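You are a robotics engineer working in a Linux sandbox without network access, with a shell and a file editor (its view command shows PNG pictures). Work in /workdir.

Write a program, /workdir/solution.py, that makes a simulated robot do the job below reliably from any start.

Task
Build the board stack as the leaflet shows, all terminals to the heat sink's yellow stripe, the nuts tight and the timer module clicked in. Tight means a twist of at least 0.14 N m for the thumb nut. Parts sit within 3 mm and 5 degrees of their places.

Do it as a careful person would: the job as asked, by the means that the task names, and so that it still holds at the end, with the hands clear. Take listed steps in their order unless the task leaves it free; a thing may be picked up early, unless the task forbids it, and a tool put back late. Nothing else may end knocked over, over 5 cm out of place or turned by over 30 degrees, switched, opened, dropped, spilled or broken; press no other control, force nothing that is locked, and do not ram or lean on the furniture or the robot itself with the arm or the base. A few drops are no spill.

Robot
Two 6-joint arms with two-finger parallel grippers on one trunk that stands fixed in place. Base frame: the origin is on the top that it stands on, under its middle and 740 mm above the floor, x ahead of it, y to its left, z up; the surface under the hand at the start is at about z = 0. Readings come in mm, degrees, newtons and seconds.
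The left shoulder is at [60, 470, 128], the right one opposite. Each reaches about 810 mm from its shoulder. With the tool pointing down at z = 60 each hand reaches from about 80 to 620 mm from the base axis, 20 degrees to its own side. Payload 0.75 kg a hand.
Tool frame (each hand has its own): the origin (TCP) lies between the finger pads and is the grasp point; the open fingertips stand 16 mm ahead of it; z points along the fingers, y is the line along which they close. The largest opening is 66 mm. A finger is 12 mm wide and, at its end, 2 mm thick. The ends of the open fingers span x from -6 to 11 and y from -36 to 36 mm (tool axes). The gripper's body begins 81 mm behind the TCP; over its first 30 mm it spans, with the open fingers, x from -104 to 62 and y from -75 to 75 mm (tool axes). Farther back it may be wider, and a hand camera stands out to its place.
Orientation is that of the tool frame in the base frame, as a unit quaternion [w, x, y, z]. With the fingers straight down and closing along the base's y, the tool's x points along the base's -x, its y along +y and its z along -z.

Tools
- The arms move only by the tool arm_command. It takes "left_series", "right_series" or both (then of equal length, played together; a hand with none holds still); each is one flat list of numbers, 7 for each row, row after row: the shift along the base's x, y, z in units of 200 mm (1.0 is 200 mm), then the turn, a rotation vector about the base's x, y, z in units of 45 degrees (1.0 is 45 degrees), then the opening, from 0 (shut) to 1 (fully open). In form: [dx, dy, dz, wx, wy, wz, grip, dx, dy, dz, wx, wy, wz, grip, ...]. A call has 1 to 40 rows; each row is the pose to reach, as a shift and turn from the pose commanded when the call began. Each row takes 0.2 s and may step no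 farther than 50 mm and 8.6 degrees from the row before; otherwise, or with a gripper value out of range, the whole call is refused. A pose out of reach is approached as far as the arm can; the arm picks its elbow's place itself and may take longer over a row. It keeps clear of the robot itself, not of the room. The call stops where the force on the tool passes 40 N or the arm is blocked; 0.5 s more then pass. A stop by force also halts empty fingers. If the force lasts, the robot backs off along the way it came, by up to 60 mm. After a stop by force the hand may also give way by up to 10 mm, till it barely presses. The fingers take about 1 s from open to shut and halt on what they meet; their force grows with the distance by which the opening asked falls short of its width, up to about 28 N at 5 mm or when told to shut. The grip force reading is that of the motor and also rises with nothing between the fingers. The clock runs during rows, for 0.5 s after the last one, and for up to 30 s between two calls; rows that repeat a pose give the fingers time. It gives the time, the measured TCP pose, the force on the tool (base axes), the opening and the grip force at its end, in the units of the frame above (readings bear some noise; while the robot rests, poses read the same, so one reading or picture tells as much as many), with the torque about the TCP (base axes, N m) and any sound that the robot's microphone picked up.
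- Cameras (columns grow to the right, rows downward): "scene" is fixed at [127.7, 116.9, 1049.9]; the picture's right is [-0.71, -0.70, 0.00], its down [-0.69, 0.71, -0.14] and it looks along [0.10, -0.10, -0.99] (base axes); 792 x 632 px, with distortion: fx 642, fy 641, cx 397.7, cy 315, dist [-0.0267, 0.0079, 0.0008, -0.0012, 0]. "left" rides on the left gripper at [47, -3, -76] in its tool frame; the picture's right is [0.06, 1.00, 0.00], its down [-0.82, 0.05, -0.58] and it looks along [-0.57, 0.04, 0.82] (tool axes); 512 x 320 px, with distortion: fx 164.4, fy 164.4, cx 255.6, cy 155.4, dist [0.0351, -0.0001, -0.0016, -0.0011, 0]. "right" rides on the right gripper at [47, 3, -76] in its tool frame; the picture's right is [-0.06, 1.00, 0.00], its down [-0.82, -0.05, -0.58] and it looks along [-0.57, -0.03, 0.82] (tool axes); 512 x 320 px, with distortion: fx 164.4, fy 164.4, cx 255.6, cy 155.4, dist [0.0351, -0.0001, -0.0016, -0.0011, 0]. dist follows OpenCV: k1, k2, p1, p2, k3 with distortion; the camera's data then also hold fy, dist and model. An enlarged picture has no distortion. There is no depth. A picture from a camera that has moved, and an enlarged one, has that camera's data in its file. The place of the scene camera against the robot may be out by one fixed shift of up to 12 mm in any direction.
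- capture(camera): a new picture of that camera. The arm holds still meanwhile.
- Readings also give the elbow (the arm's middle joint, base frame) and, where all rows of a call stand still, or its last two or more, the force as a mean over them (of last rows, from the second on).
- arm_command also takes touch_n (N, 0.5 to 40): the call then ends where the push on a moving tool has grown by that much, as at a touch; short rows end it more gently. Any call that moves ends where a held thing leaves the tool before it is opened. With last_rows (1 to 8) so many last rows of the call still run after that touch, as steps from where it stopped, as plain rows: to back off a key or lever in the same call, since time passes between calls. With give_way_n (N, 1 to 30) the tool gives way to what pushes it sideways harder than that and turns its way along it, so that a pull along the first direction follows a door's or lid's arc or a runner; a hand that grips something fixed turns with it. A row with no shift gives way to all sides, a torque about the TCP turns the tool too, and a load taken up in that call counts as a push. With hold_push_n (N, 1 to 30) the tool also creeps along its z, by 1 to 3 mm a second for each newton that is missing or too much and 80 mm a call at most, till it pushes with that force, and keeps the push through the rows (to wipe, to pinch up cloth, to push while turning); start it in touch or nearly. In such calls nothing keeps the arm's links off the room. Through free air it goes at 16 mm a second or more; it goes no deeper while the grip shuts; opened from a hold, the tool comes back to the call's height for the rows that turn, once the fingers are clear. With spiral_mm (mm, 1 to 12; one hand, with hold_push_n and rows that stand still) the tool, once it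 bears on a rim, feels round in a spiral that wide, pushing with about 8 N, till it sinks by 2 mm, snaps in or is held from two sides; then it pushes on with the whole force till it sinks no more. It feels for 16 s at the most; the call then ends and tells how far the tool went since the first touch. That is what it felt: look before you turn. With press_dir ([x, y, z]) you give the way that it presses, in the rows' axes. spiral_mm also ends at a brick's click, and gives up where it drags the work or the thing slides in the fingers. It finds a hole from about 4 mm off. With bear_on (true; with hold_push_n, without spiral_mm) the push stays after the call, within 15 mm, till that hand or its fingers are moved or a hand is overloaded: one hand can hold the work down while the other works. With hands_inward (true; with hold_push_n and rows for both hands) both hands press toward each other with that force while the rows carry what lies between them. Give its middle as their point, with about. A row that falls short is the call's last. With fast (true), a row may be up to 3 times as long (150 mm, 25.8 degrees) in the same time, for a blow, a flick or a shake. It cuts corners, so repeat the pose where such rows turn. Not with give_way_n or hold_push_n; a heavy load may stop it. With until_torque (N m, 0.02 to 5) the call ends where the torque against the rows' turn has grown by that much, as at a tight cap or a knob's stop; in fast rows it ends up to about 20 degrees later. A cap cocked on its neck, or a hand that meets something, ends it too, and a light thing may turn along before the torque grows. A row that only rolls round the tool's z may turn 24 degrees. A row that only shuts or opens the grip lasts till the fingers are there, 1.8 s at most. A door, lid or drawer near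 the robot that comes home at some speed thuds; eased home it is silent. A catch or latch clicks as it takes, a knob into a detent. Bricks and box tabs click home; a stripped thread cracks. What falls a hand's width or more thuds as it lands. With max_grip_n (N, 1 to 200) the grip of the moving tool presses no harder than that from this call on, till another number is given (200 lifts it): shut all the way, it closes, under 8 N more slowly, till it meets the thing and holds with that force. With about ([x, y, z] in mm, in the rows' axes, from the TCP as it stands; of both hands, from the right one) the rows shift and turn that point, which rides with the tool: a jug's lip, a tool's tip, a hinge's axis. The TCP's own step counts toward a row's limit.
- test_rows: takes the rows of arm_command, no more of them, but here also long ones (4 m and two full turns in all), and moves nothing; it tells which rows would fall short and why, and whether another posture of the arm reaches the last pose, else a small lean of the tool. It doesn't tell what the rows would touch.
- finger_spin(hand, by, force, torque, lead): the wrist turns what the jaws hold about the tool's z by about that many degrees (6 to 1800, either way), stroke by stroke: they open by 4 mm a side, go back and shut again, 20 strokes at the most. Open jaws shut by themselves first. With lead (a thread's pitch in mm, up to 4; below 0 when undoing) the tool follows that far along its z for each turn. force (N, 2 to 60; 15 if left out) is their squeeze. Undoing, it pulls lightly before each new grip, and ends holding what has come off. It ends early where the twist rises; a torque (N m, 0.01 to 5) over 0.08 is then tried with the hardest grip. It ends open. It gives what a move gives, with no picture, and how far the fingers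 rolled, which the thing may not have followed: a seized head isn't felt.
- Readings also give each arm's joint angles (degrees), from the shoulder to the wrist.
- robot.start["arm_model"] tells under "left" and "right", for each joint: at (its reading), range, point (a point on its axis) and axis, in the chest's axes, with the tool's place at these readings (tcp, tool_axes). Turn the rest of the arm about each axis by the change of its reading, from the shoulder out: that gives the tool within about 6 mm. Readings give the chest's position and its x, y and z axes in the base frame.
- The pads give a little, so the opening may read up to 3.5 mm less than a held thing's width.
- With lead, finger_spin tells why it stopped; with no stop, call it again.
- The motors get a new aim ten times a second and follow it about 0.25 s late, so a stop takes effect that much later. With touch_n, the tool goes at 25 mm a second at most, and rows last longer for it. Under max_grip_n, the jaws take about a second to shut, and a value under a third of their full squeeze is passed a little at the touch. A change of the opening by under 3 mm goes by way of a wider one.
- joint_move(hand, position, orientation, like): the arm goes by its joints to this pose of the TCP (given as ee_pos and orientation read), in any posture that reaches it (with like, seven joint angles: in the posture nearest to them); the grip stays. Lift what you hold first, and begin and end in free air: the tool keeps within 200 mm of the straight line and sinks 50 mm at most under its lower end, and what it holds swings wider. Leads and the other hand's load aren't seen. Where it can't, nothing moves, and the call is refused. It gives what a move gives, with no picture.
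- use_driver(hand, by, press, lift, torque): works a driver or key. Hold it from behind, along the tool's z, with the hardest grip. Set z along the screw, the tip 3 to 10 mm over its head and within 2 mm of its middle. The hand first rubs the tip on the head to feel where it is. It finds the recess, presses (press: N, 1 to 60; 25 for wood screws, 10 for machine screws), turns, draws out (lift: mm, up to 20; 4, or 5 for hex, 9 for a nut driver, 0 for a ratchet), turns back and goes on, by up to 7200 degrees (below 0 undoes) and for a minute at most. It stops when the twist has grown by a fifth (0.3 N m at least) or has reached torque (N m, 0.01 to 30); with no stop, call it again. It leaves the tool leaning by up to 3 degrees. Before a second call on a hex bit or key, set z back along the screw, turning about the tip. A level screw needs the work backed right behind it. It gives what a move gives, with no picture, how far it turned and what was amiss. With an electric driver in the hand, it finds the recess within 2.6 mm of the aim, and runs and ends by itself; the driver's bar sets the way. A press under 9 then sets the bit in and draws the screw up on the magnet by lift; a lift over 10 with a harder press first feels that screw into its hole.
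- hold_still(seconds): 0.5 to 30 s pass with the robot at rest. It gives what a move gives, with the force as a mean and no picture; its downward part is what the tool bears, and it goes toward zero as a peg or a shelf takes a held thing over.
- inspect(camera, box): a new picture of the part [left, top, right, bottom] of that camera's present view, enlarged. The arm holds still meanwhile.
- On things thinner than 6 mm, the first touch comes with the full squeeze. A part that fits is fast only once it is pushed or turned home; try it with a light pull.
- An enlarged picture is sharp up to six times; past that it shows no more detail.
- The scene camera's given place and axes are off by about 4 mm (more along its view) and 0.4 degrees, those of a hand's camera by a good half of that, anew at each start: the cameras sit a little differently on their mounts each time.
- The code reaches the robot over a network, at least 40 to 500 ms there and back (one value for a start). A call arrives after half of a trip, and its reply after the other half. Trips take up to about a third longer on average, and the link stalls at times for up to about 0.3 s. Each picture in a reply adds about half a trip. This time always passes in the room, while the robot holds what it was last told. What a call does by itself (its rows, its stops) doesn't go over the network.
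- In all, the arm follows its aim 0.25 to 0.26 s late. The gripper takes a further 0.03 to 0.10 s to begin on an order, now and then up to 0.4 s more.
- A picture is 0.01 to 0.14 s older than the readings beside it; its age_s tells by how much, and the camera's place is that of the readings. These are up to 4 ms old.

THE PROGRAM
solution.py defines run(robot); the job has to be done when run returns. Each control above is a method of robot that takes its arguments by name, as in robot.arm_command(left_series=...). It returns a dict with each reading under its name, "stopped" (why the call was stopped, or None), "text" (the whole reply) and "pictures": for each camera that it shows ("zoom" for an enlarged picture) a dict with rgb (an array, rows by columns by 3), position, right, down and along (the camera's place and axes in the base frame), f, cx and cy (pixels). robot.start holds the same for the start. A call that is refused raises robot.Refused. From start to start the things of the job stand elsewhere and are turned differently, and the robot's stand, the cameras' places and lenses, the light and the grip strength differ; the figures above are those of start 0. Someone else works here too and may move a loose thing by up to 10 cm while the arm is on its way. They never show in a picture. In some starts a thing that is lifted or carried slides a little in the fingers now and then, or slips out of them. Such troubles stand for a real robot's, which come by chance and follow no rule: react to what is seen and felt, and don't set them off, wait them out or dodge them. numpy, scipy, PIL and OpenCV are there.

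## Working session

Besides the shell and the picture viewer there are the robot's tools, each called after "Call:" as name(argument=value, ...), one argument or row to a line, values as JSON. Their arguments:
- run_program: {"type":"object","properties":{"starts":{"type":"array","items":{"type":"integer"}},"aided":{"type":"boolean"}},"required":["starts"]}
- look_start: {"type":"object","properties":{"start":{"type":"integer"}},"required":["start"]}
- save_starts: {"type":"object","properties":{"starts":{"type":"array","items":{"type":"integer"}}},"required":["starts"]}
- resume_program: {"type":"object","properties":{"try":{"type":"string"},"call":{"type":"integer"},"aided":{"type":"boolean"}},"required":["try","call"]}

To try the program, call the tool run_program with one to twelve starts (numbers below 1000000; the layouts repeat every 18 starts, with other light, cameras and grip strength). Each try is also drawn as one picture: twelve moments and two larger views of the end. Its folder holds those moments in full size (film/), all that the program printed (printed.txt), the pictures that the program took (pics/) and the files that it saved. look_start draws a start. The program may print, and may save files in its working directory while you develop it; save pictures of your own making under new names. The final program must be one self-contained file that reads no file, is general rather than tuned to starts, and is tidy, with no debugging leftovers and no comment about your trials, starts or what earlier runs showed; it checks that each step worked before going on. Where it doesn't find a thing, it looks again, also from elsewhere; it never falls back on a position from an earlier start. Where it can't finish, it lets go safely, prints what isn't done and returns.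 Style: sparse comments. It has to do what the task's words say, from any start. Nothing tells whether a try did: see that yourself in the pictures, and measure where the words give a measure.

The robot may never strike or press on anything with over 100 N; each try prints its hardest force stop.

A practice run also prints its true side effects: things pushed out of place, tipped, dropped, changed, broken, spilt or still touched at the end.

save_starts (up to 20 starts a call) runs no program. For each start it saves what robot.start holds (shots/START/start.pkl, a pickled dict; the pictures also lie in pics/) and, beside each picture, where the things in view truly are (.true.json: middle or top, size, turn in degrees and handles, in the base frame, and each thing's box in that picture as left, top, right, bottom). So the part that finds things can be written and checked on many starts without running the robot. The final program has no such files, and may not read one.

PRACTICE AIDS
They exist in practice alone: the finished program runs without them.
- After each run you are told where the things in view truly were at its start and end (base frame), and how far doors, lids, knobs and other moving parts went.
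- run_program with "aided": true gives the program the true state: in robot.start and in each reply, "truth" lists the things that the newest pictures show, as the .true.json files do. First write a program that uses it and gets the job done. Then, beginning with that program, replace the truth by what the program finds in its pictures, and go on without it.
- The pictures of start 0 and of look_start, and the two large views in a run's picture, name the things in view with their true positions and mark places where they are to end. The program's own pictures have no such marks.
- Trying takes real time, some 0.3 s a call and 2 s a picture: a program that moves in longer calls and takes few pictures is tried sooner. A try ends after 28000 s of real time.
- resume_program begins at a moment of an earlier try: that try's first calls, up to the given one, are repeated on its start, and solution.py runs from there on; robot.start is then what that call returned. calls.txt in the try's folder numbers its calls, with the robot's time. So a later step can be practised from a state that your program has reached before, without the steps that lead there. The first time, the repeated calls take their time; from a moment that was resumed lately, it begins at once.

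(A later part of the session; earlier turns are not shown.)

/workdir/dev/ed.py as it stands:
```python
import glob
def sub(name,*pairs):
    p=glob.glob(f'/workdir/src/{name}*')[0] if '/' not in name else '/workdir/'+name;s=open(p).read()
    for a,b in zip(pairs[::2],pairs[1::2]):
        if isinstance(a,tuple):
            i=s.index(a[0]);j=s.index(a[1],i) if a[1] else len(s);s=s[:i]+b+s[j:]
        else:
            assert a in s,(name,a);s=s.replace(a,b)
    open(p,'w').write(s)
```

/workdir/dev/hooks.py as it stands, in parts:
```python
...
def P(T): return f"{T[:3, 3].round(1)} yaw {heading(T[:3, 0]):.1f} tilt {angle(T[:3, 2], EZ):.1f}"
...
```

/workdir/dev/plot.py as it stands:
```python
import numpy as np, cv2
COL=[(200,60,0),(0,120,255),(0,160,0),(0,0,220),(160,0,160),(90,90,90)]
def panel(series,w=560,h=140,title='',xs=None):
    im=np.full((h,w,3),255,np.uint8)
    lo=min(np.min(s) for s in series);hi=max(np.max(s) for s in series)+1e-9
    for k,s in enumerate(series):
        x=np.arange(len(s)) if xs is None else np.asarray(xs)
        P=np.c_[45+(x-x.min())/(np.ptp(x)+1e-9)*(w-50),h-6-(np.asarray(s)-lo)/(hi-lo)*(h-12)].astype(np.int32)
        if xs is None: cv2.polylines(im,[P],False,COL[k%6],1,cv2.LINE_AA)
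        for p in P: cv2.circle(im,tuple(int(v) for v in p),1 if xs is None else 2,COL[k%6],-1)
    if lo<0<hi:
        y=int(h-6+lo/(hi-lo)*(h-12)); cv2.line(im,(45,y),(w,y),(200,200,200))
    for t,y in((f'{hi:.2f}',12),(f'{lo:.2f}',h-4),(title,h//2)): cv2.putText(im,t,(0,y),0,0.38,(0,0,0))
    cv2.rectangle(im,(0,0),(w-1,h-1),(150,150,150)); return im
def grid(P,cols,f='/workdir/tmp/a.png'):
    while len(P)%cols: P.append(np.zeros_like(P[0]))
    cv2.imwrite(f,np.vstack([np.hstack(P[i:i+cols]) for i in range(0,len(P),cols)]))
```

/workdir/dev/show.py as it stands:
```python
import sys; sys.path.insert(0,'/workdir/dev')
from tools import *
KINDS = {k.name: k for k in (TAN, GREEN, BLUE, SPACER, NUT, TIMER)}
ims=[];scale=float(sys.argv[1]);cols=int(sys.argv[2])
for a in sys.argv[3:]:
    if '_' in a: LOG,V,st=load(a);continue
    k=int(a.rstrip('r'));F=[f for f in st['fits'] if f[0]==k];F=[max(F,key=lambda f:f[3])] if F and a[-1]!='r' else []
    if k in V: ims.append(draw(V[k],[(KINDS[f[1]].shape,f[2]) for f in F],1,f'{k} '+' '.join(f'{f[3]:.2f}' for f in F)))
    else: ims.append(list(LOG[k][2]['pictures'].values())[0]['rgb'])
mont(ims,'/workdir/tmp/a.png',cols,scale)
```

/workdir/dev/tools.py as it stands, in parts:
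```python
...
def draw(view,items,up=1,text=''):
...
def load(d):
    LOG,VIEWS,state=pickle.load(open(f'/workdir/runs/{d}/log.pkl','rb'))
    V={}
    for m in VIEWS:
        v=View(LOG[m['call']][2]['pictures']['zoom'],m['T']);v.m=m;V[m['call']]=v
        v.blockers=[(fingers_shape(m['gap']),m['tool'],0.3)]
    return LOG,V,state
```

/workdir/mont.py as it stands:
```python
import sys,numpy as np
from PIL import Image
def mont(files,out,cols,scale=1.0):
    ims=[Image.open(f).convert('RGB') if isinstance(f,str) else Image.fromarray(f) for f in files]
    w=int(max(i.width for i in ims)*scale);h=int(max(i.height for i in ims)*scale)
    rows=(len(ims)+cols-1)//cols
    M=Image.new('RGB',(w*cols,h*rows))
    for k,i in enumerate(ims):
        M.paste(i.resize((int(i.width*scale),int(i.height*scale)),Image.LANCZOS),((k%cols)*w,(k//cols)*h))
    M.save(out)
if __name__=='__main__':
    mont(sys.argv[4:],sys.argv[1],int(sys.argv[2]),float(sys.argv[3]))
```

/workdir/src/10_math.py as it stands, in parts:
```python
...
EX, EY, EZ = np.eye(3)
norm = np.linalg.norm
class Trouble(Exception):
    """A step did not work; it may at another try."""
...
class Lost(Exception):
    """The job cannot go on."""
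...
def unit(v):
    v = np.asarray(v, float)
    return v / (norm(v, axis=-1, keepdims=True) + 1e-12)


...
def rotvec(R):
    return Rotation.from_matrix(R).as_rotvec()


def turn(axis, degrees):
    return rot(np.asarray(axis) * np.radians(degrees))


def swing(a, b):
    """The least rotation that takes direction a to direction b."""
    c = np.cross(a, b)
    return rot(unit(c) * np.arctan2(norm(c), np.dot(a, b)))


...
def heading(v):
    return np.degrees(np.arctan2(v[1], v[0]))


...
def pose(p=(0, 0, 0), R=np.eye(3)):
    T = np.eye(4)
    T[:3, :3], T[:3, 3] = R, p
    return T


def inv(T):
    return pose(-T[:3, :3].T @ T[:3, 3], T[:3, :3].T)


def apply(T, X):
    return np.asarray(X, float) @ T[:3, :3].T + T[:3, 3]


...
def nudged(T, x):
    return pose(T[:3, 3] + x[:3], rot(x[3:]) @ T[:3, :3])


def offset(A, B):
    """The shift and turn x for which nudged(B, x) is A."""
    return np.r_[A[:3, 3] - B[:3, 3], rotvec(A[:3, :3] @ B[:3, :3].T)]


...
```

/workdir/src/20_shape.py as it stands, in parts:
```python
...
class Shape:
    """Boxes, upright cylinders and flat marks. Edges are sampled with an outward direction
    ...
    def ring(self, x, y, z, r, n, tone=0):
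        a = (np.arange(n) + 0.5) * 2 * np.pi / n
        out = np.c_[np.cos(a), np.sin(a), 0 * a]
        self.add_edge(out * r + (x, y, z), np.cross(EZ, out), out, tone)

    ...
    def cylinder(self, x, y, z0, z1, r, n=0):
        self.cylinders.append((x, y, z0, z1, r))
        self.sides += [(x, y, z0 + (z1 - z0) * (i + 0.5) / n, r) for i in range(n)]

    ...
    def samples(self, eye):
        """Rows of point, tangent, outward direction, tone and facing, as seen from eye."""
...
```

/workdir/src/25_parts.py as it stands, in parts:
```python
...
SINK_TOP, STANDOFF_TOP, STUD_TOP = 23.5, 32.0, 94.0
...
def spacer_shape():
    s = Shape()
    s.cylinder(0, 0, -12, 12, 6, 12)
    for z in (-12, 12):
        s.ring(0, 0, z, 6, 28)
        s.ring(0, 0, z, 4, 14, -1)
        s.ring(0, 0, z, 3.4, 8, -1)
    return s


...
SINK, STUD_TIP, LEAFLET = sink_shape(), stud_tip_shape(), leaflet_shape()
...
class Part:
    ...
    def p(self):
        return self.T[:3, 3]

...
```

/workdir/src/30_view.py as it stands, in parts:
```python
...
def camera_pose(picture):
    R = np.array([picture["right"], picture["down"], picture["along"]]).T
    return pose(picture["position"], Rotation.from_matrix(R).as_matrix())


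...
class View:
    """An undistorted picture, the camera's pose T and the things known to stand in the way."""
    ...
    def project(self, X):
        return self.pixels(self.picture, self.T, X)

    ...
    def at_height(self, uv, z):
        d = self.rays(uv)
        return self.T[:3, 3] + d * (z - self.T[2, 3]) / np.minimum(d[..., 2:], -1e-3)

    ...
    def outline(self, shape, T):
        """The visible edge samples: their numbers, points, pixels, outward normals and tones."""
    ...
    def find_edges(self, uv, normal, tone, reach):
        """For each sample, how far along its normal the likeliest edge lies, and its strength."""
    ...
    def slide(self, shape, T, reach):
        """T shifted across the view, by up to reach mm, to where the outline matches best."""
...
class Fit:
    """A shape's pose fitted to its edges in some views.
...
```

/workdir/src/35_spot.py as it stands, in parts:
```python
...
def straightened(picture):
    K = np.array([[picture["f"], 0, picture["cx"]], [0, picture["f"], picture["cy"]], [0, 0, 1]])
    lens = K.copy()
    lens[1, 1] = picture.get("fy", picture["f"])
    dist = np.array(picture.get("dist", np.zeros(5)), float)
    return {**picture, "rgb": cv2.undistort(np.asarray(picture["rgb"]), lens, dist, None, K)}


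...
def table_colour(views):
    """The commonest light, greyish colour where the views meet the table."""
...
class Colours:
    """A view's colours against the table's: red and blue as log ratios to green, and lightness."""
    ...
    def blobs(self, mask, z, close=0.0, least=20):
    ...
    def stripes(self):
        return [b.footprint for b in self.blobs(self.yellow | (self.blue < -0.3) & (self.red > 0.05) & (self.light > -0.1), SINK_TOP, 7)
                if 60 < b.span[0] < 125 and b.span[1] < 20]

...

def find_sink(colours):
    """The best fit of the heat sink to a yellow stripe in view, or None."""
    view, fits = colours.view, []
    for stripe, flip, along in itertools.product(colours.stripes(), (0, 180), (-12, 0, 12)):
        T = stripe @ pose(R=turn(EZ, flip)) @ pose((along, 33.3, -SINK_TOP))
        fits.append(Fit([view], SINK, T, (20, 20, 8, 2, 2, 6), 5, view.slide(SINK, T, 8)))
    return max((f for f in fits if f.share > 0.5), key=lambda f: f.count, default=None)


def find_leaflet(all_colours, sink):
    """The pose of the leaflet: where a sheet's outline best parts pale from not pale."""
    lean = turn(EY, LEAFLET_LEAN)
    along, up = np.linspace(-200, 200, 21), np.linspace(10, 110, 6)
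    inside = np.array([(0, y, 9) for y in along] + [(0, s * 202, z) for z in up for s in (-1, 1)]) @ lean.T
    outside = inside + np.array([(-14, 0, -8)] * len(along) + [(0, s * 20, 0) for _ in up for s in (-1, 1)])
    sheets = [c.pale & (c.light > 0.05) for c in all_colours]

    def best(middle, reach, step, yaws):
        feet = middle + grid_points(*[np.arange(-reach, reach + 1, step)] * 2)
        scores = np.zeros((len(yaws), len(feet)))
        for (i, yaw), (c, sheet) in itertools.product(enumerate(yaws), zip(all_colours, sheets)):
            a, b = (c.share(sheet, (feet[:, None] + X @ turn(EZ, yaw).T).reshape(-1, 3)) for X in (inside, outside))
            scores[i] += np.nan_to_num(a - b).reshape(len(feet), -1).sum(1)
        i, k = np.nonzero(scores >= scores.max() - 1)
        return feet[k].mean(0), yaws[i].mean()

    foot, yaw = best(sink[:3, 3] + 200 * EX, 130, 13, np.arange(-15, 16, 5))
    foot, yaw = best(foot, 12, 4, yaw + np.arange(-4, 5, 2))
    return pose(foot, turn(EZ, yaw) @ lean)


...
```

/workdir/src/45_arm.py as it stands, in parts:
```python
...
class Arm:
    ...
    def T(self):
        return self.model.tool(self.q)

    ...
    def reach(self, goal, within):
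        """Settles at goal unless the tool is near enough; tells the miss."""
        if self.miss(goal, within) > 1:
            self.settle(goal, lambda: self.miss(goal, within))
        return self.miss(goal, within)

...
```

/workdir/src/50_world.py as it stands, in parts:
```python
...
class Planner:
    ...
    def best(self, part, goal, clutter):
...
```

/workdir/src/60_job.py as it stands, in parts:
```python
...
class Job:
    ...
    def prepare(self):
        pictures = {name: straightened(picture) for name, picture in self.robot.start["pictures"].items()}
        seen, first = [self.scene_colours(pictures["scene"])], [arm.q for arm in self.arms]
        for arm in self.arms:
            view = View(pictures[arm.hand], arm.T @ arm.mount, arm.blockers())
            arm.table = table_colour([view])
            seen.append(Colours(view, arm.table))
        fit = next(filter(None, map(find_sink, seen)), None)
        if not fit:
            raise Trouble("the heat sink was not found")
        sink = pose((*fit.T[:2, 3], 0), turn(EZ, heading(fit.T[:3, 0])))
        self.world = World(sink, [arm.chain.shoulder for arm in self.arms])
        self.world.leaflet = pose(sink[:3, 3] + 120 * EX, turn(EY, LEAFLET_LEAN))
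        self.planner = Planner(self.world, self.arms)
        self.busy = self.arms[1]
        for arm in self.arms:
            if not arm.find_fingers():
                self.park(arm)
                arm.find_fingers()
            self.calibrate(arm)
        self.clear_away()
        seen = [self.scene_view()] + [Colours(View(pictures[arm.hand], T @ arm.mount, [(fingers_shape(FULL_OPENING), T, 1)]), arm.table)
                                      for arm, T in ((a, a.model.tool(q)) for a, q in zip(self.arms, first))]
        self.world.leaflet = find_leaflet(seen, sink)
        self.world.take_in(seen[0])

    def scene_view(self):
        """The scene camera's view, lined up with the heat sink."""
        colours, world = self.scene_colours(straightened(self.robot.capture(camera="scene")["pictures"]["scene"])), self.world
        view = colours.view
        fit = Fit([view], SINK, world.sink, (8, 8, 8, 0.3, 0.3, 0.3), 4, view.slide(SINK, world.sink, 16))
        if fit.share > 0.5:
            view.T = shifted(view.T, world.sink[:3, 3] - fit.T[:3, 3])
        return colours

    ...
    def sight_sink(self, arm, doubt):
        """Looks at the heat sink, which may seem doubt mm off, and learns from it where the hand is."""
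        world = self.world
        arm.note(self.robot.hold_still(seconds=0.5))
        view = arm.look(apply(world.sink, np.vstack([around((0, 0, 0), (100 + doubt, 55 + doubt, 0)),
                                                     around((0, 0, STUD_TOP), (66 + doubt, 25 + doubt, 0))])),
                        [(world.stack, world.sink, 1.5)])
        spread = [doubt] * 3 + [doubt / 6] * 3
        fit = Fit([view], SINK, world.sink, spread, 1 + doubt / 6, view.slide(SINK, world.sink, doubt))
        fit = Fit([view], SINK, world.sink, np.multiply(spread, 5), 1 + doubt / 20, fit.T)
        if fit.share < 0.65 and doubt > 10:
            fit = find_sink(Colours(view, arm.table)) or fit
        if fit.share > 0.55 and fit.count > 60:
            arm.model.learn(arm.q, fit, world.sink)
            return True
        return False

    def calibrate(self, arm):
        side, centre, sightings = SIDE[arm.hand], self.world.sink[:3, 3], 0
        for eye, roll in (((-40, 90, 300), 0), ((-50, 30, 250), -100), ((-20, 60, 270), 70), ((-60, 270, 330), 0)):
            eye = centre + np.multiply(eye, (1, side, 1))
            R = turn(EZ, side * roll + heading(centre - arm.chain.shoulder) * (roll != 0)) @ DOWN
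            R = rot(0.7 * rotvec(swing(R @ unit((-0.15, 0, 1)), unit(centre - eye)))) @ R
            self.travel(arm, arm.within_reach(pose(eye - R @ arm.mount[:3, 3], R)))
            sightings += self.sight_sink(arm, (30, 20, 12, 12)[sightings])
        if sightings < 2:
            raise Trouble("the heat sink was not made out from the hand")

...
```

```bash
cd /workdir; sed -n 1,200p runs/019_start5/say.txt | grep -n -m1 "STEP 1" ; awk '/STEP 1 /{f=1} f{print; n++} n>24{exit}' runs/019_start5/say.txt | cut -c1-170; cat > tmp/c1.py <<'EOF'
import sys; sys.path.insert(0,'/workdir/dev')
from tools import *
for r,c in (('0',69),('2',113),('3',73),('5',69),('6',76),('8',131),('9',87)):
    LOG,V,st=load('019_start'+r)
    for f in st['fits']:
        if c-5<=f[0]<=c and f[1]=='spacer':
            v=V[f[0]]
            print(r,f[0],apply(inv(st['sink']),f[2][:3,3]).round(1),round(f[3],2),'dist',int(norm(v.T[:3,3]-f[2][:3,3])))
EOF
python3 tmp/c1.py; python3 dev/show.py 0.9 3 019_start5 65 67 69
```

```text
49:  85.5 c48 STEP 1 spacer (-63, 22, 46.2)
  85.5 c48 STEP 1 spacer (-63, 22, 46.2)
  85.5 c48   plan spacer [419. 109.  14.] left 0.04  leans 0 0 [328.  98.  61.]
  88.2 c49   move left [420. 106.  84.] [-1.08 -1.62 -1.24  0.11  0.17 -0.14]
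  88.2 c50   saw spa[417. 107.]
  88.2 c50   fit_part spacer 0.89 79 [417.2 108.1  15.1] yaw 0.0 tilt 0.3 TRUTH spacer [420.0, 109.0, 12.0] yaw 104.0 tilt 0
  88.2 c50   examined [417.2 108.1  15.1] yaw 0.0 tilt 0.3  TRUTH spacer [420.0, 109.0, 12.0] yaw 104.0 tilt 0
  88.2 c50   plan spacer [417. 108.  15.] left 0.03  leans 0 0 [328.  98.  61.]
  90.5 c51   move left [418. 106.  57.] [-0.18  0.21 -2.68  0.31  0.1   0.25]
  93.5 c52   settle [ 0.1  0.6 -1.1  0.2  0.1 -0. ] elbow 59
  93.5 c53   saw spa[417. 108.]
  93.5 c53   examined [417.1 108.4  14.6] yaw 0.1 tilt 0.5 0.92/82 TRUTH spacer [420.0, 109.0, 12.0] yaw 104.0 tilt 0
  95.9 c54   glide [ 0.6  0.  -1.4  0.1  0.1  0.1] F [2.0, -1.1, 2.6] gap 28.00
  97.3 c55   grip 0.00 -> 11.30 32.50
  99.3 c56   glide [ 0.9 -0.2 -4.6  0.5  0.4 -0. ] F [0.1, 0.1, -3.1] gap 11.30
 101.6 c57   move left [328.  98. 153.] [ 0.59  0.55 -3.77  0.64 -0.07  0.07]
 101.6 c58   held [ 1.69 -0.01 15.27] tilt 0.68 0.82/59 0.82/59 0.66/46
 105.2 c59   settle [-0.1 -0.   1.2 -0.1 -0.2 -0. ] elbow 68
 107.3 c60   glide [ 0.1  0.4 -0.9 -0.1 -0.1  0.1] F [1.3, -1.7, 2.4] gap 11.30
 109.6 c61   glide [ 0.5  0.   1.2 -0.1 -0.1 -0. ] F [0.1, 0.4, 12.2] gap 11.30
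 109.6 c62   held [ 1.72  0.05 15.11] tilt 0.80 0.93/54 0.81/46 0.80/47
 113.5 c63   grip 23.30 -> 23.30 0.10
 115.4 c64   glide [ 1.3 -0.6 -3.3  0.4 -0.1  0.1] F [-0.8, 1.0, -3.1] gap 23.30
 117.6 c66   move left [328.  98. 144.] [ 0.79 -1.3  -3.01  0.39  0.18  0.2 ]
 119.9 c68   move left [328.  98. 164.] [ 0.46 -0.7  -2.3   0.32  0.09 -0.04]
 119.9 c69 TROUBLE Slip('the spacer is not in its place') 0.94/73 0.97/75 0.91/71
0 65 [-63.6  22.   50. ] 0.94 dist 157
0 67 [-63.2  22.1  50.2] 0.91 dist 172
0 69 [-63.3  22.1  49.9] 0.92 dist 191
2 109 [63.1 21.2 50. ] 0.91 dist 155
2 111 [63.3 21.4 49.6] 0.88 dist 178
2 113 [63.2 21.4 49.1] 0.91 dist 197
3 69 [-62.3  21.8  49.5] 0.9 dist 153
3 71 [-62.1  21.8  49.5] 0.91 dist 170
3 73 [-62.6  21.9  49. ] 0.83 dist 190
5 65 [-63.5  22.   50. ] 0.94 dist 158
5 67 [-63.4  22.   50.1] 0.97 dist 174
5 69 [-63.7  22.1  49.4] 0.91 dist 194
6 72 [-63.6  21.6  49.8] 0.87 dist 158
6 74 [-63.8  21.8  49.8] 0.87 dist 173
6 76 [-63.7  21.8  49.5] 0.87 dist 192
8 127 [-62.3  22.5  49.6] 0.92 dist 150
8 129 [-62.6  22.6  49.8] 0.92 dist 164
8 131 [-63.1  22.6  48.9] 0.91 dist 187
9 83 [-61.7  21.6  49.8] 0.88 dist 153
9 85 [-61.4  21.8  50. ] 0.87 dist 170
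9 87 [-61.7  21.8  49.7] 0.86 dist 189
```

View /workdir/tmp/a.png

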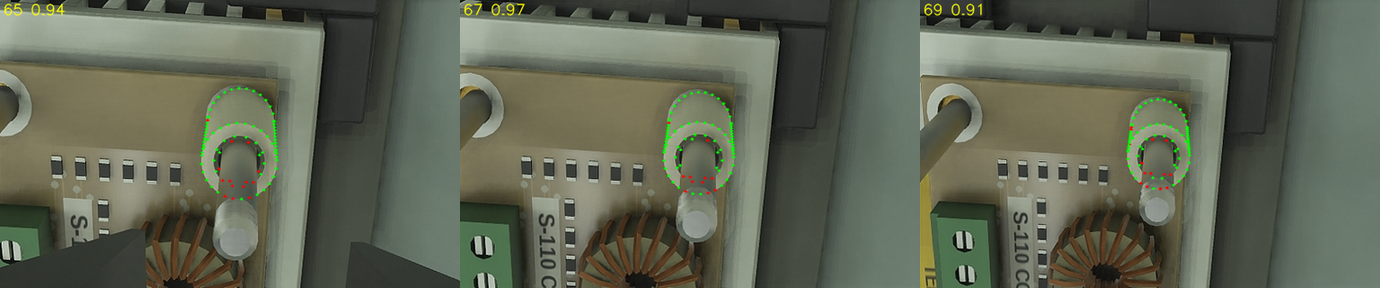

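```bash
cd /workdir; cat >> dev/tools.py <<'EOF'
def bundlez(views,Ts,zs,build,par,free,iters=6,reach=(4,3,2.5,2.5,2.5),zsd=0.5):
    par=dict(par);Ts=[pose(v.at_height(v.project(T[:3,3]),z),T[:3,:3]) for v,T,z in zip(views,Ts,zs)]
    for it in range(iters):
        sh=build(par); shd=[build({**par,k:par[k]+0.01}) for k in free]
        n=len(free); A=np.eye(n)*0.01;b=np.zeros(n);back=[];res=[]
        for v,T,z in zip(views,Ts,zs):
            idx,X,uv,nr,t=v.outline(sh,T); w0=reach[min(it,len(reach)-1)]
            m,s=v.find_edges(uv,nr,t,w0); P=apply(inv(v.T),X)
            g=np.c_[nr,-(nr*P[:,:2]).sum(1)/P[:,2]]*v.f/P[:,2:]@v.T[:3,:3].T
            J=np.c_[g,np.cross(X-T[:3,3],g)]; eye=apply(inv(T),v.T[:3,3])
            D=np.array([((apply(T,d.samples(eye)[idx,:3])-X)*g).sum(1)/0.01 for d in shd]).T
            w=s/(s+.08)/(1+(m/(0.45*w0))**2)**2
            pr=np.diag([1e-3,1e-3,1/zsd**2,1/.005**2,1/.005**2,1e-1]);pull=np.r_[0,0,z-T[2,3],rotvec(swing(T[:3,2],EZ))]
            H=np.linalg.inv(J.T@(w[:,None]*J)+pr); C=J.T@(w[:,None]*D); e=J.T@(w*m)+pr@pull
            A+=D.T@(w[:,None]*D)-C.T@H@C; b+=D.T@(w*m)-C.T@H@e; back.append((H,C,e)); res.append(m[s>0.035])
        d=np.linalg.solve(A,b)
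        for k,x in zip(free,d): par[k]+=x
        Ts=[nudged(T,H@(e-C@d)) for T,(H,C,e) in zip(Ts,back)]
    sd=np.sqrt(np.diag(np.linalg.inv(A)))
    print(len(views),'median px',round(np.median(np.abs(np.concatenate(res))),3),', '.join(f'{k}={par[k]:.2f}({s:.2f})' for k,s in zip(free,sd)))
    return par,Ts
EOF
cat > tmp/c2.py <<'EOF'
import sys; sys.path.insert(0,'/workdir/dev')
from tools import *
def build(p):
    s = Shape()
    s.cylinder(0, 0, -12, p['top'], p['r'], 12)
    s.ring(0,0,-12,p['rb'],28); s.ring(0,0,p['top'],p['rt'],28)
    s.ring(0, 0, p['top'], p['r1'], 14, -1)
    return s
data=[]
for r in '0235689':
    LOG,V,st=load('019_start'+r);best={}
    for f in st['fits']:
        if f[1]=='spacer' and f[0] in V and not V[f[0]].m['held'] and f[3]>0.8 and f[2][2,2]>0.99: best[f[0]]=f
    A=[(V[k],f[2],12 if f[2][2,3]<17 else 46.2) for k,f in best.items() if f[2][2,3]<17 or 45<f[2][2,3]<52]
    print(r,np.round([T[2,3]-z for v,T,z in A],1))
    bundlez(*zip(*A),build,dict(top=12,r=6,rb=6,rt=6,r1=4),['top','r','rb','rt','r1'])
    data+=A[::2]
bundlez(*zip(*data),build,dict(top=12,r=6,rb=6,rt=6,r1=4),['top','r','rb','rt','r1'])
bundlez(*zip(*data),build,dict(top=12,r=6,rb=6,rt=6,r1=4),['r','rb','rt','r1'])
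EOF
python3 tmp/c2.py; cat runs/019_start4/say.txt | cut -c1-200
```

```text
0 [2.8 2.4 3.8 4.  3.7 2.9 2.3 3.  2.4 2.6 3.6 3.4 3.1 3.3 2.8]
15 median px 0.139 top=11.83(0.13), r=6.17(0.01), rb=6.15(0.04), rt=6.20(0.01), r1=4.15(0.02)
2 [3.1 3.1 1.7 3.  2.7 3.8 3.4 2.9 3.  2.9 3.2 2.9 3.2 3.5 3. ]
15 median px 0.133 top=11.94(0.21), r=6.16(0.02), rb=6.15(0.04), rt=6.18(0.02), r1=4.16(0.02)
3 [3.1 2.8 3.3 3.3 2.8 1.7 2.7 2.1 1.7 2.5 2.2]
11 median px 0.145 top=11.87(0.14), r=6.15(0.02), rb=6.11(0.04), rt=6.18(0.02), r1=4.13(0.02)
5 [3.1 2.6 3.8 3.9 3.2 3.  2.6 2.8 2.5 3.  2.5 2.7]
12 median px 0.111 top=11.80(0.17), r=6.17(0.02), rb=6.16(0.04), rt=6.18(0.02), r1=4.16(0.02)
6 [2.9 3.6 3.6 3.3 3.4 3.1 3.5 4.  3.7 2.2 1.9 2.4 2. ]
13 median px 0.146 top=11.77(0.13), r=6.18(0.01), rb=6.19(0.04), rt=6.20(0.01), r1=4.16(0.02)
8 [2.1 2.6 2.3 3.4 3.6 2.7 2.7 2.7 3.1 2.8]
10 median px 0.131 top=11.97(0.13), r=6.17(0.02), rb=6.11(0.04), rt=6.19(0.02), r1=4.14(0.02)
9 [2.8 3.6 3.8 3.5 3.1 3.  3.  3.6 3.2]
9 median px 0.129 top=11.22(0.45), r=6.20(0.03), rb=6.20(0.05), rt=6.21(0.03), r1=4.18(0.02)
45 median px 0.126 top=11.83(0.08), r=6.17(0.01), rb=6.15(0.02), rt=6.19(0.01), r1=4.16(0.01)
45 median px 0.133 r=6.16(0.01), rb=6.11(0.02), rt=6.18(0.01), r1=4.15(0.01)
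   0.0 c1 fingers left True [ 2.12  1.61 -3.61]
   2.8 c2   move right [ 305. -418.  210.] [-1.32  2.2   1.   -0.41 -0.5  -0.07]
   4.4 c3   move left [215.  72. 222.] [ 1.09 -2.15 -0.59  0.68  0.28  0.08]
  10.1 c6   move left [129.  15. 162.] [ 0.84 -0.49  1.1  -0.42 -0.23 -0.02]
  15.6 c9   move left [232.  44. 190.] [-0.01 -0.37  1.31  0.06 -0.13 -0.18]
  19.2 c12   move left [196. 230. 261.] [ 1.55 -0.52  2.87  0.15 -0.23  0.04]
  20.3 c14 FAILED Trouble('the heat sink was not made out from the hand')
  20.3 c14 TROUBLE None 
  21.8 c15   grip 66.00 -> 66.00 0.00
  22.8 c16   glide [ 2.8 -0.8  0.6  0.1 -0.   0. ] F [-2.8, 2.0, -4.3] gap 66.00
  24.6 c17   move left [304. 418. 210.] [-0.85  0.15 -0.8   0.08 -0.35  0.07]
```

```bash
cd /workdir; cat > tmp/c3.py <<'EOF'
import sys; sys.path.insert(0,'/workdir/dev')
from tools import *
def build(p):
    s = Shape(slack=0.9)
    s.cylinder(0, 0, p['zk'], 7, p['r'], 6)
    s.cylinder(0, 0, -7, p['zk'], p['rc'], 3)
    for z, r, n in ((7, p['rt'], 47), (p['zk'], p['rl'], 47), (-7, p['rc'], 28), (7, p['rh'], 22)):
        s.ring(0, 0, z, r, n)
    return s
data=[]
for r in range(11,18):
    LOG,V,st=load(f'0{r}_start1');best={}
    for f in st['fits']:
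        if f[1]=='thumb nut' and f[0] in V and not V[f[0]].m['held'] and f[3]>0.7 and f[2][2,2]>0.99: best[f[0]]=f
    A=[(V[k],f[2],7) for k,f in best.items() if f[2][2,3]<17]
    print(r,np.round([T[2,3]-z for v,T,z in A],1))
    data+=A
bundlez(*zip(*data),build,dict(zk=-1.7,r=9.65,rt=9.65,rl=9.65,rc=6,rh=3.3),['zk','r','rt','rl','rc','rh'])
LOG,V,st=load('019_start4');print(st['sink']);print([t for t in LOG[0][2]['truth'] if 'sink' in t['name']])
mont([LOG[0][2]['pictures']['scene']['rgb'],V[5].rgb,data[0][0].rgb],'/workdir/tmp/a.png',3,0.8)
EOF
python3 tmp/c3.py; cat tmp/det.py | head -50
```

```text
11 [0.3 0.8]
12 []
13 [0.1 0.5]
14 [0.3 0.7]
15 []
import sys,json,time; sys.path.insert(0,'/workdir/dev')
from tools import *
for i in range(18):
    s=pickle.load(open(f'/workdir/shots/{i}/start.pkl','rb'));p=straightened(s['pictures']['scene']);v=View(p,camera_pose(p))
    t0=time.time();c=Colours(v,table_colour([v]));f=find_sink(c)
    if f is None: print(i,'no sink');continue
    Lf=find_leaflet([c],f.T);sol=Shape();sol.cylinder(0,0,0,90,58)
    def poss(p): return (p[:,0]>-140)&(p[:,0]<660)&(abs(p[:,1])<600)&~np.any([sh.hides(apply(inv(T),p),apply(inv(T),v.T[:3,3]),g) for sh,T,g in((leaflet_shape(),Lf,6),(sink_shape(),f.T,1),(sol,np.eye(4),0))],0)
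    P=c.parts(poss);th=json.load(open(f'/workdir/shots/{i}/pics/000_scene.true.json'))['things'];miss=[];nb=0
    for t in th:
        n=t['name'] if t['name'][:2]!='st' else (TAN,GREEN,BLUE)[nb].name;nb+=t['name'][:2]=='st'
        m=[q for q in P if q.kind.name==n and norm(q.p[:2]-t['centre'][:2])<(45 if q.kind.is_board else 32)]
        if m: P.remove(min(m,key=lambda q:norm(q.p[:2]-t['centre'][:2])))
        else: miss.append(n[:3]+('!' if 'box' in t else ''))
    print(i,*[f'{q.kind.name[:3]}{x:.2f}' for x,q in c.boards(poss)],'miss',*miss,'extra',*[(q.kind.name[:3],*q.p[:2].astype(int).tolist()) for q in P],round(time.time()-t0,1))
L=pickle.load(open('/workdir/runs/006_start2/log.pkl','rb'));st=L[0][1];tc={}
for h in HANDS: p=straightened(st['pictures'][h]);tc[h]=table_colour([View(p,camera_pose(p))])
for e in L:
    if e[0]=='pic' and e[2] not in('grip','socket'):
        p=e[3]['pictures']['zoom'];c=Colours(View(p,camera_pose(p)),tc[e[1]]);t0=time.time();o=[]
        for q in c.parts(lambda p:np.ones(len(p),bool)):
            f=fit_part(c,q.kind,q.T);o+=[q.kind.name[:3]]+([round(f.share,2),f.T[:3,3].round(),round(heading(f.T[:3,0])),round(angle(f.T[:3,2],EZ))] if f else [None])
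        print(e[2],*o,round(time.time()-t0,1))Traceback (most recent call last):
  File "/workdir/tmp/c3.py", line 12, in <module>
    LOG,V,st=load(f'0{r}_start1');best={}
             ~~~~^^^^^^^^^^^^^^^^
  File "/workdir/dev/tools.py", line 39, in load
    LOG,VIEWS,state=pickle.load(open(f'/workdir/runs/{d}/log.pkl','rb'))
                                ~~~~^^^^^^^^^^^^^^^^^^^^^^^^^^^^^^^^^^^
FileNotFoundError: [Errno 2] No such file or directory: '/workdir/runs/016_start1/log.pkl'
```

View /workdir/tmp/a.png

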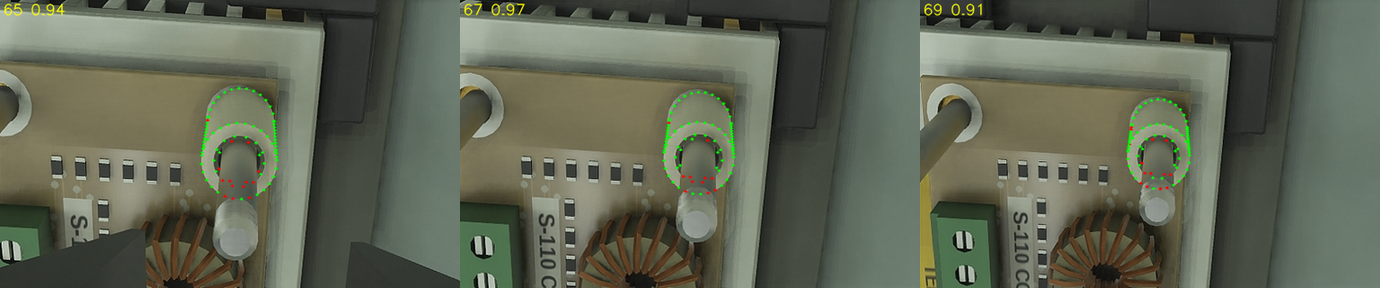

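```bash
cd /workdir; cat > tmp/c3.py <<'EOF'
import sys; sys.path.insert(0,'/workdir/dev')
from tools import *
LOG,V,st=load('019_start4');print(st['sink'][:3]);print([(t['name'],t['centre']) for t in LOG[5][2]['truth'] if 'sink' in t['name']])
p=straightened(LOG[0][2]['pictures']['scene']);v=View(p,camera_pose(p))
mont([draw(v,[(SINK,st['sink'])]),draw(V[5],[(SINK,st['sink'])])],'/workdir/tmp/a.png',2,0.8)
EOF
python3 tmp/c3.py
```

```text
[[  0.     1.     0.   206.85]
 [ -1.     0.     0.    -1.65]
 [  0.     0.     1.     0.  ]]
[]
```

View /workdir/tmp/a.png

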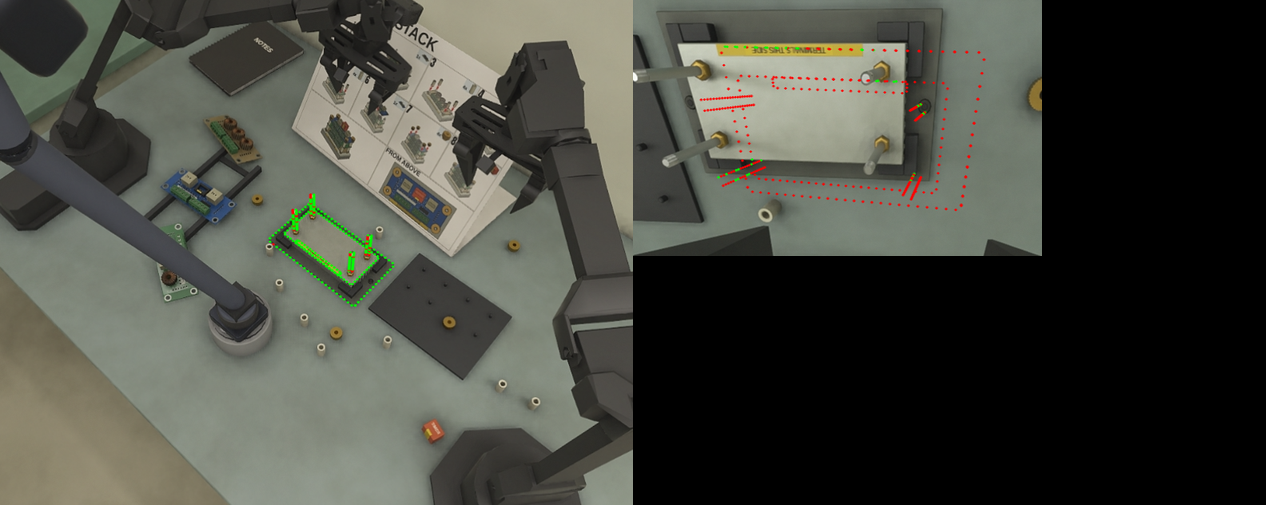

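```bash
cd /workdir; cat > tmp/c3.py <<'EOF'
import sys; sys.path.insert(0,'/workdir/dev')
from tools import *
LOG,V,st=load('019_start4');S=st['sink']
for k,v in V.items():
    if k<3: continue
    c=Colours(v,v.m['table']);print(k,v.m['table'],len(c.stripes()),[np.round(b.span) for b in c.blobs(c.yellow|(c.blue < -0.3) & (c.red > 0.05) & (c.light > -0.1),SINK_TOP,7)])
    for stripe, flip, along in itertools.product(c.stripes(), (0, 180), (-12, 0, 12)):
        T = stripe @ pose(R=turn(EZ, flip)) @ pose((along, 33.3, -SINK_TOP))
        f=Fit([v], SINK, T, (20, 20, 8, 2, 2, 6), 5, v.slide(SINK, T, 8));print(round(f.share,2),end=' ')
    print()
    for reach in (30,45,60,80):
        T=v.slide(SINK,S,reach);eye=v.T[:3,3]
        T2=pose(T[:3,3],swing(unit(S[:3,3]-eye),unit(T[:3,3]-eye))@S[:3,:3])
        o=[]
        for t in (T,T2):
            f=Fit([v],SINK,t,[30]*3+[5]*3,6,v.slide(SINK,t,8));f=Fit([v],SINK,t,[150]*3+[25]*3,2.5,f.T);o+=[round(f.share,2)]
        x=offset(f.T,S);print('  ',reach,(T-S)[:3,3],o,x[:3],np.degrees(x[3:]))
EOF
python3 tmp/c3.py; grep -h "sink" runs/019_start*/say.txt | awk '$1<45' | cut -c1-90 | awk 'NR%4==1'
```

```text
5 [126. 138. 123.] 1 [array([108.,   7.]), array([10.,  9.]), array([10.,  8.]), array([17.,  7.]), array([10.,  9.]), array([10.,  6.])]
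0.22 0.25 0.24 0.39 0.4 0.29 
   30 [-14.66 -28.26  -5.21] [0.4, 0.32] [-15.76 -38.31 -11.95] [-7.09  2.15 -1.42]
   45 [-20.03 -30.98  -8.43] [0.39, 0.38] [-18.12 -31.21  -0.49] [-5.94  2.96 -1.23]
   60 [-20.87 -29.26  -9.29] [0.4, 0.29] [-19.43 -30.91  -3.99] [-2.55  4.92 -1.89]
   80 [-19.71 -32.77  -7.9 ] [0.4, 0.3] [-18.03 -32.08   1.69] [-3.85  3.4  -1.39]
8 [126. 138. 123.] 1 [array([9., 5.]), array([10.,  4.]), array([9., 5.]), array([99.,  7.]), array([9., 4.])]
0.21 0.2 0.15 0.41 0.48 0.43 
   30 [-21.73  -6.68   9.57] [0.44, 0.49] [-22.91 -15.43  -6.14] [-4.7   1.89  1.17]
   45 [-22.25  -8.62  10.16] [0.44, 0.5] [-23.34 -12.04   0.68] [-3.96  3.37  1.07]
   60 [-23.45  -6.91  10.27] [0.44, 0.5] [-23.33 -12.06   0.66] [-4.    3.34  1.07]
   80 [-22.07  -7.97   9.96] [0.44, 0.95] [-23.82 -15.96  -5.51] [-2.56  4.33  1.07]
11 [126. 138. 123.] 1 [array([108.,   7.]), array([10.,  5.]), array([10.,  8.]), array([15.,  4.]), array([9., 5.]), array([10.,  5.])]
0.26 0.36 0.35 0.44 0.44 0.33 
   30 [-19.21 -27.6   -8.02] [0.44, 0.92] [-17.79 -28.49  10.51] [-4.35  3.26  1.3 ]
   45 [-19.21 -26.67  -8.16] [0.43, 0.92] [-17.79 -28.5   10.49] [-4.37  3.26  1.3 ]
   60 [-12.87 -27.06  -4.06] [0.44, 0.57] [-16.66 -29.59   8.39] [-4.94  3.31  0.19]
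   80 [-17.09 -26.18  -6.89] [0.43, 0.92] [-17.79 -28.49  10.51] [-4.35  3.26  1.3 ]
14 [126. 138. 123.] 1 [array([122.,   7.]), array([10., 10.]), array([10., 10.]), array([20., 20.]), array([10.,  7.]), array([10.,  9.])]
0.25 0.23 0.23 0.38 0.34 0.21 
   30 [ -8.11 -29.09   8.71] [0.97, 0.36] [ -8.22 -32.09  13.04] [-3.28  2.   -1.34]
   45 [ -7.52 -39.72  14.72] [0.97, 0.98] [ -9.7  -36.    31.49] [-4.88  2.03  1.19]
   60 [ -6.74 -38.65  14.78] [0.97, 0.97] [ -9.7  -36.02  31.45] [-4.89  2.03  1.18]
   80 [ -8.84 -42.62  15.18] [0.97, 0.98] [ -9.7  -35.99  31.49] [-4.87  2.03  1.19]
   5.8 c5 sink 0.96 362 off [-6.55 -2.13  4.8  -1.03  1.37  0.56] res [-0.01  0.   -0.01 -
  27.0 c19 sink 0.95 323 off [ -9.55 -11.31  -7.3   -2.29   1.61   3.4 ] res [-0.06 -0.07 
   5.7 c5 sink 0.97 366 off [ 6.53  2.46 -3.26  1.4  -0.57 -0.67] res [-0.02  0.03 -0.02 -
  28.2 c19 sink 0.98 370 off [ 8.59  2.27 -1.67 -0.05 -2.18  0.58] res [ 0.02  0.02  0.02 
   4.8 c5 sink 0.96 349 off [11.68 19.01 -4.59  1.4  -1.19 -3.11] res [-0.02 -0.03  0.02  
  24.4 c19 sink 0.96 350 off [-0.12 20.37  4.78  1.26  1.27 -0.16] res [-0.03 -0.05 -0.05 
  20.3 c14 FAILED Trouble('the heat sink was not made out from the hand')
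  22.7 c14 sink 0.98 326 off [-0.25  0.14 -1.47  0.11 -0.22 -0.01] res [ 0.03 -0.08  0.43 
   6.3 c5 sink 0.95 345 off [-16.51  -0.18   7.91  -2.61   2.55  -2.36] res [-0.01 -0.03  
  30.1 c19 sink 0.96 349 off [ 1.9  14.16  2.69  0.19 -1.87  0.82] res [-0.   -0.04 -0.04 
  12.7 c8 sink 0.96 285 off [-1.17 -0.93  0.4  -0.26 -0.07 -0.11] res [ 0.02 -0.   -0.01  
  38.0 c22 sink 0.97 286 off [-0.29 -0.73 -0.    0.08 -0.14  0.13] res [-0.    0.07  0.   
  15.1 c11 sink 0.93 313 off [-0.07 -0.31 -0.68 -0.09  0.01 -0.03] res [-0.04  0.01  0.32 
  33.8 c25 sink 0.96 319 off [-0.38  0.08 -0.48  0.    0.04  0.01] res [ 0.07 -0.03  0.21 
```

```bash
cd /workdir; python3 - <<'EOF'
import sys; sys.path.insert(0,'/workdir/dev')
from ed import sub
sub('25','''    s.cylinder(0, 0, -12, 12, 6, 12)
    for z in (-12, 12):
        s.ring(0, 0, z, 6, 28)
        s.ring(0, 0, z, 4, 14, -1)
        s.ring(0, 0, z, 3.4, 8, -1)
''','''    s.cylinder(0, 0, -12, 12, 6.16, 12)
    for z in (-12, 12):
        s.ring(0, 0, z, 6.17, 28)
        s.ring(0, 0, z, 4.15, 16, -1)
''')
sub('35',('def find_sink(colours):','def find_leaflet'),'''def fit_sink(view, guess, doubt):
    """The best fit of the heat sink within about doubt mm of the guess."""
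    spread, fits = np.repeat((doubt, doubt / 6), 3), []
    for up, x, y in sorted(itertools.product((0, -1, 1), repeat=3), key=norm):
        start = nudged(guess, np.array([0, 0, up / 4, x / 700, y / 700, 0]) * doubt)
        fit = Fit([view], SINK, guess, spread, 1 + doubt / 10, view.slide(SINK, start, 1.3 * doubt))
        fits.append(Fit([view], SINK, guess, 5 * spread, 1 + doubt / 30, fit.T))
        if fits[-1].share > 0.8:
            break
    return max(fits, key=lambda f: f.share)


def find_sink(colours):
    """The best fit of the heat sink to a yellow stripe in view, or None."""
    guesses = [stripe @ pose(R=turn(EZ, flip)) @ pose((0, 33.3, -SINK_TOP))
               for stripe in colours.stripes() for flip in (0, 180)]
    fits = [fit_sink(colours.view, guess, 15) for guess in guesses]
    return max((f for f in fits if f.share > 0.55), key=lambda f: f.count, default=None)


''')
sub('60',('        spread = [doubt] * 3 + [doubt / 6] * 3','            arm.model.learn'),'''        fit = fit_sink(view, world.sink, doubt)
        if fit.share > 0.7 and fit.count > 60:
''','(30, 20, 12, 12)','(50, 24, 14, 12)',
'''fit = Fit([view], SINK, world.sink, (8, 8, 8, 0.3, 0.3, 0.3), 4, view.slide(SINK, world.sink, 16))''','''fit = Fit([view], SINK, world.sink, (8, 8, 8, 0.3, 0.3, 0.3), 4, view.slide(SINK, world.sink, 16))''',
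'''        fit = next(filter(None, map(find_sink, seen)), None)
        if not fit:
            raise Trouble("the heat sink was not found")
        sink = pose((*fit.T[:2, 3], 0), turn(EZ, heading(fit.T[:3, 0])))
''','''        sink = next((T for T in map(find_sink, seen) if T is not None), None)
        if sink is None:
            raise Lost("the heat sink was not found")
''')
sub('35','''    """The best fit of the heat sink to a yellow stripe in view, or None."""''','''    """The heat sink's pose, by the best fit to a yellow stripe in view, or None."""''',
'''    fits = [fit_sink(colours.view, guess, 15) for guess in guesses]
    return max((f for f in fits if f.share > 0.55), key=lambda f: f.count, default=None)
''','''    fit = max((fit_sink(colours.view, guess, 15) for guess in guesses), key=lambda f: f.count, default=None)
    if fit and fit.share > 0.55:
        return pose(colours.view.at_height(colours.view.project(fit.T[:3, 3]), 0), turn(EZ, heading(fit.T[:3, 0])))
    return None
''')
EOF
cat > tmp/c3.py <<'EOF'
import sys,time; sys.path.insert(0,'/workdir/dev')
from tools import *
for i in range(18):
    s=pickle.load(open(f'/workdir/shots/{i}/start.pkl','rb'));o=[];t0=time.time()
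    for h in ('scene','left','right'):
        p=straightened(s['pictures'][h]);v=View(p,camera_pose(p));c=Colours(v,table_colour([v]));T=find_sink(c)
        o+=[h[0],None if T is None else (*T[:2,3].astype(int).tolist(),round(heading(T[:3,0])))]
    print(i,*o,round(time.time()-t0,1))
rng=np.random.default_rng(0)
for r in '0345':
    LOG,V,st=load('019_start'+r);S=st['sink'];v=V[5];f0=fit_sink(v,S,50);o=[];t0=time.time()
    for k in range(12):
        w=v.m['tool']@pose((0,0,-150));E=nudged(w,np.r_[rng.normal(0,8,3),np.radians(rng.normal(0,3.5,3))])@inv(w)
        f=fit_sink(v,E@f0.T,50);o.append(f'{int(norm((E@f0.T-f0.T)[:3,3]))}:{f.share:.2f}')
    print(r,round(f0.share,2),*o,round(time.time()-t0,1))
EOF
python3 tmp/c3.py
```

```text
0 s (359, 87, -90) l (351, 86, -90) r (337, 70, -87) 5.4
1 s (250, 33, -90) l None r (234, 41, -90) 6.6
2 s (353, -6, -90) l (362, -7, -90) r None 2.9
3 s (195, -27, -90) l None r None 1.6
4 s (206, -1, -90) l None r None 4.5
5 s (311, 42, -90) l (303, 37, -89) r None 11.4
6 s (357, 72, -90) l (343, 86, -93) r (359, 95, -89) 3.8
7 s (246, 29, -90) l None r None 1.2
8 s (305, -58, -90) l (315, -57, -87) r (316, -70, -90) 5.3
9 s (360, -8, -90) l (334, -18, -92) r (358, 6, -90) 5.7
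10 s (353, -14, -90) l (361, 0, -86) r None 2.6
11 s (351, -15, -90) l (356, 13, -94) r (370, -22, -90) 8.6
12 s (248, -13, -90) l (247, -1, -91) r None 2.9
13 s (253, -5, -90) l (249, -16, -88) r None 3.7
14 s (245, 96, -90) l None r None 2.6
15 s (304, 56, -90) l None r (308, 42, -88) 4.9
16 s (249, 44, -90) l None r None 1.5
17 s (342, -22, -90) l (363, 2, -90) r (372, -3, -92) 3.6
0 0.96 15:0.96 32:0.96 20:0.96 44:0.96 27:0.96 15:0.96 45:0.35 11:0.33 28:0.96 22:0.96 29:0.96 47:0.96 5.7
3 0.95 50:0.96 6:0.95 39:0.50 4:0.95 36:0.96 44:0.96 17:0.95 15:0.96 27:0.95 25:0.96 41:0.95 32:0.96 4.5
4 0.97 33:0.97 16:0.97 53:0.97 23:0.97 13:0.97 54:0.45 19:0.97 28:0.42 51:0.97 38:0.97 45:0.97 33:0.97 12.4
5 0.96 70:0.26 47:0.96 46:0.36 59:0.37 33:0.96 11:0.96 27:0.96 17:0.96 26:0.96 48:0.96 33:0.96 29:0.96 12.3
```

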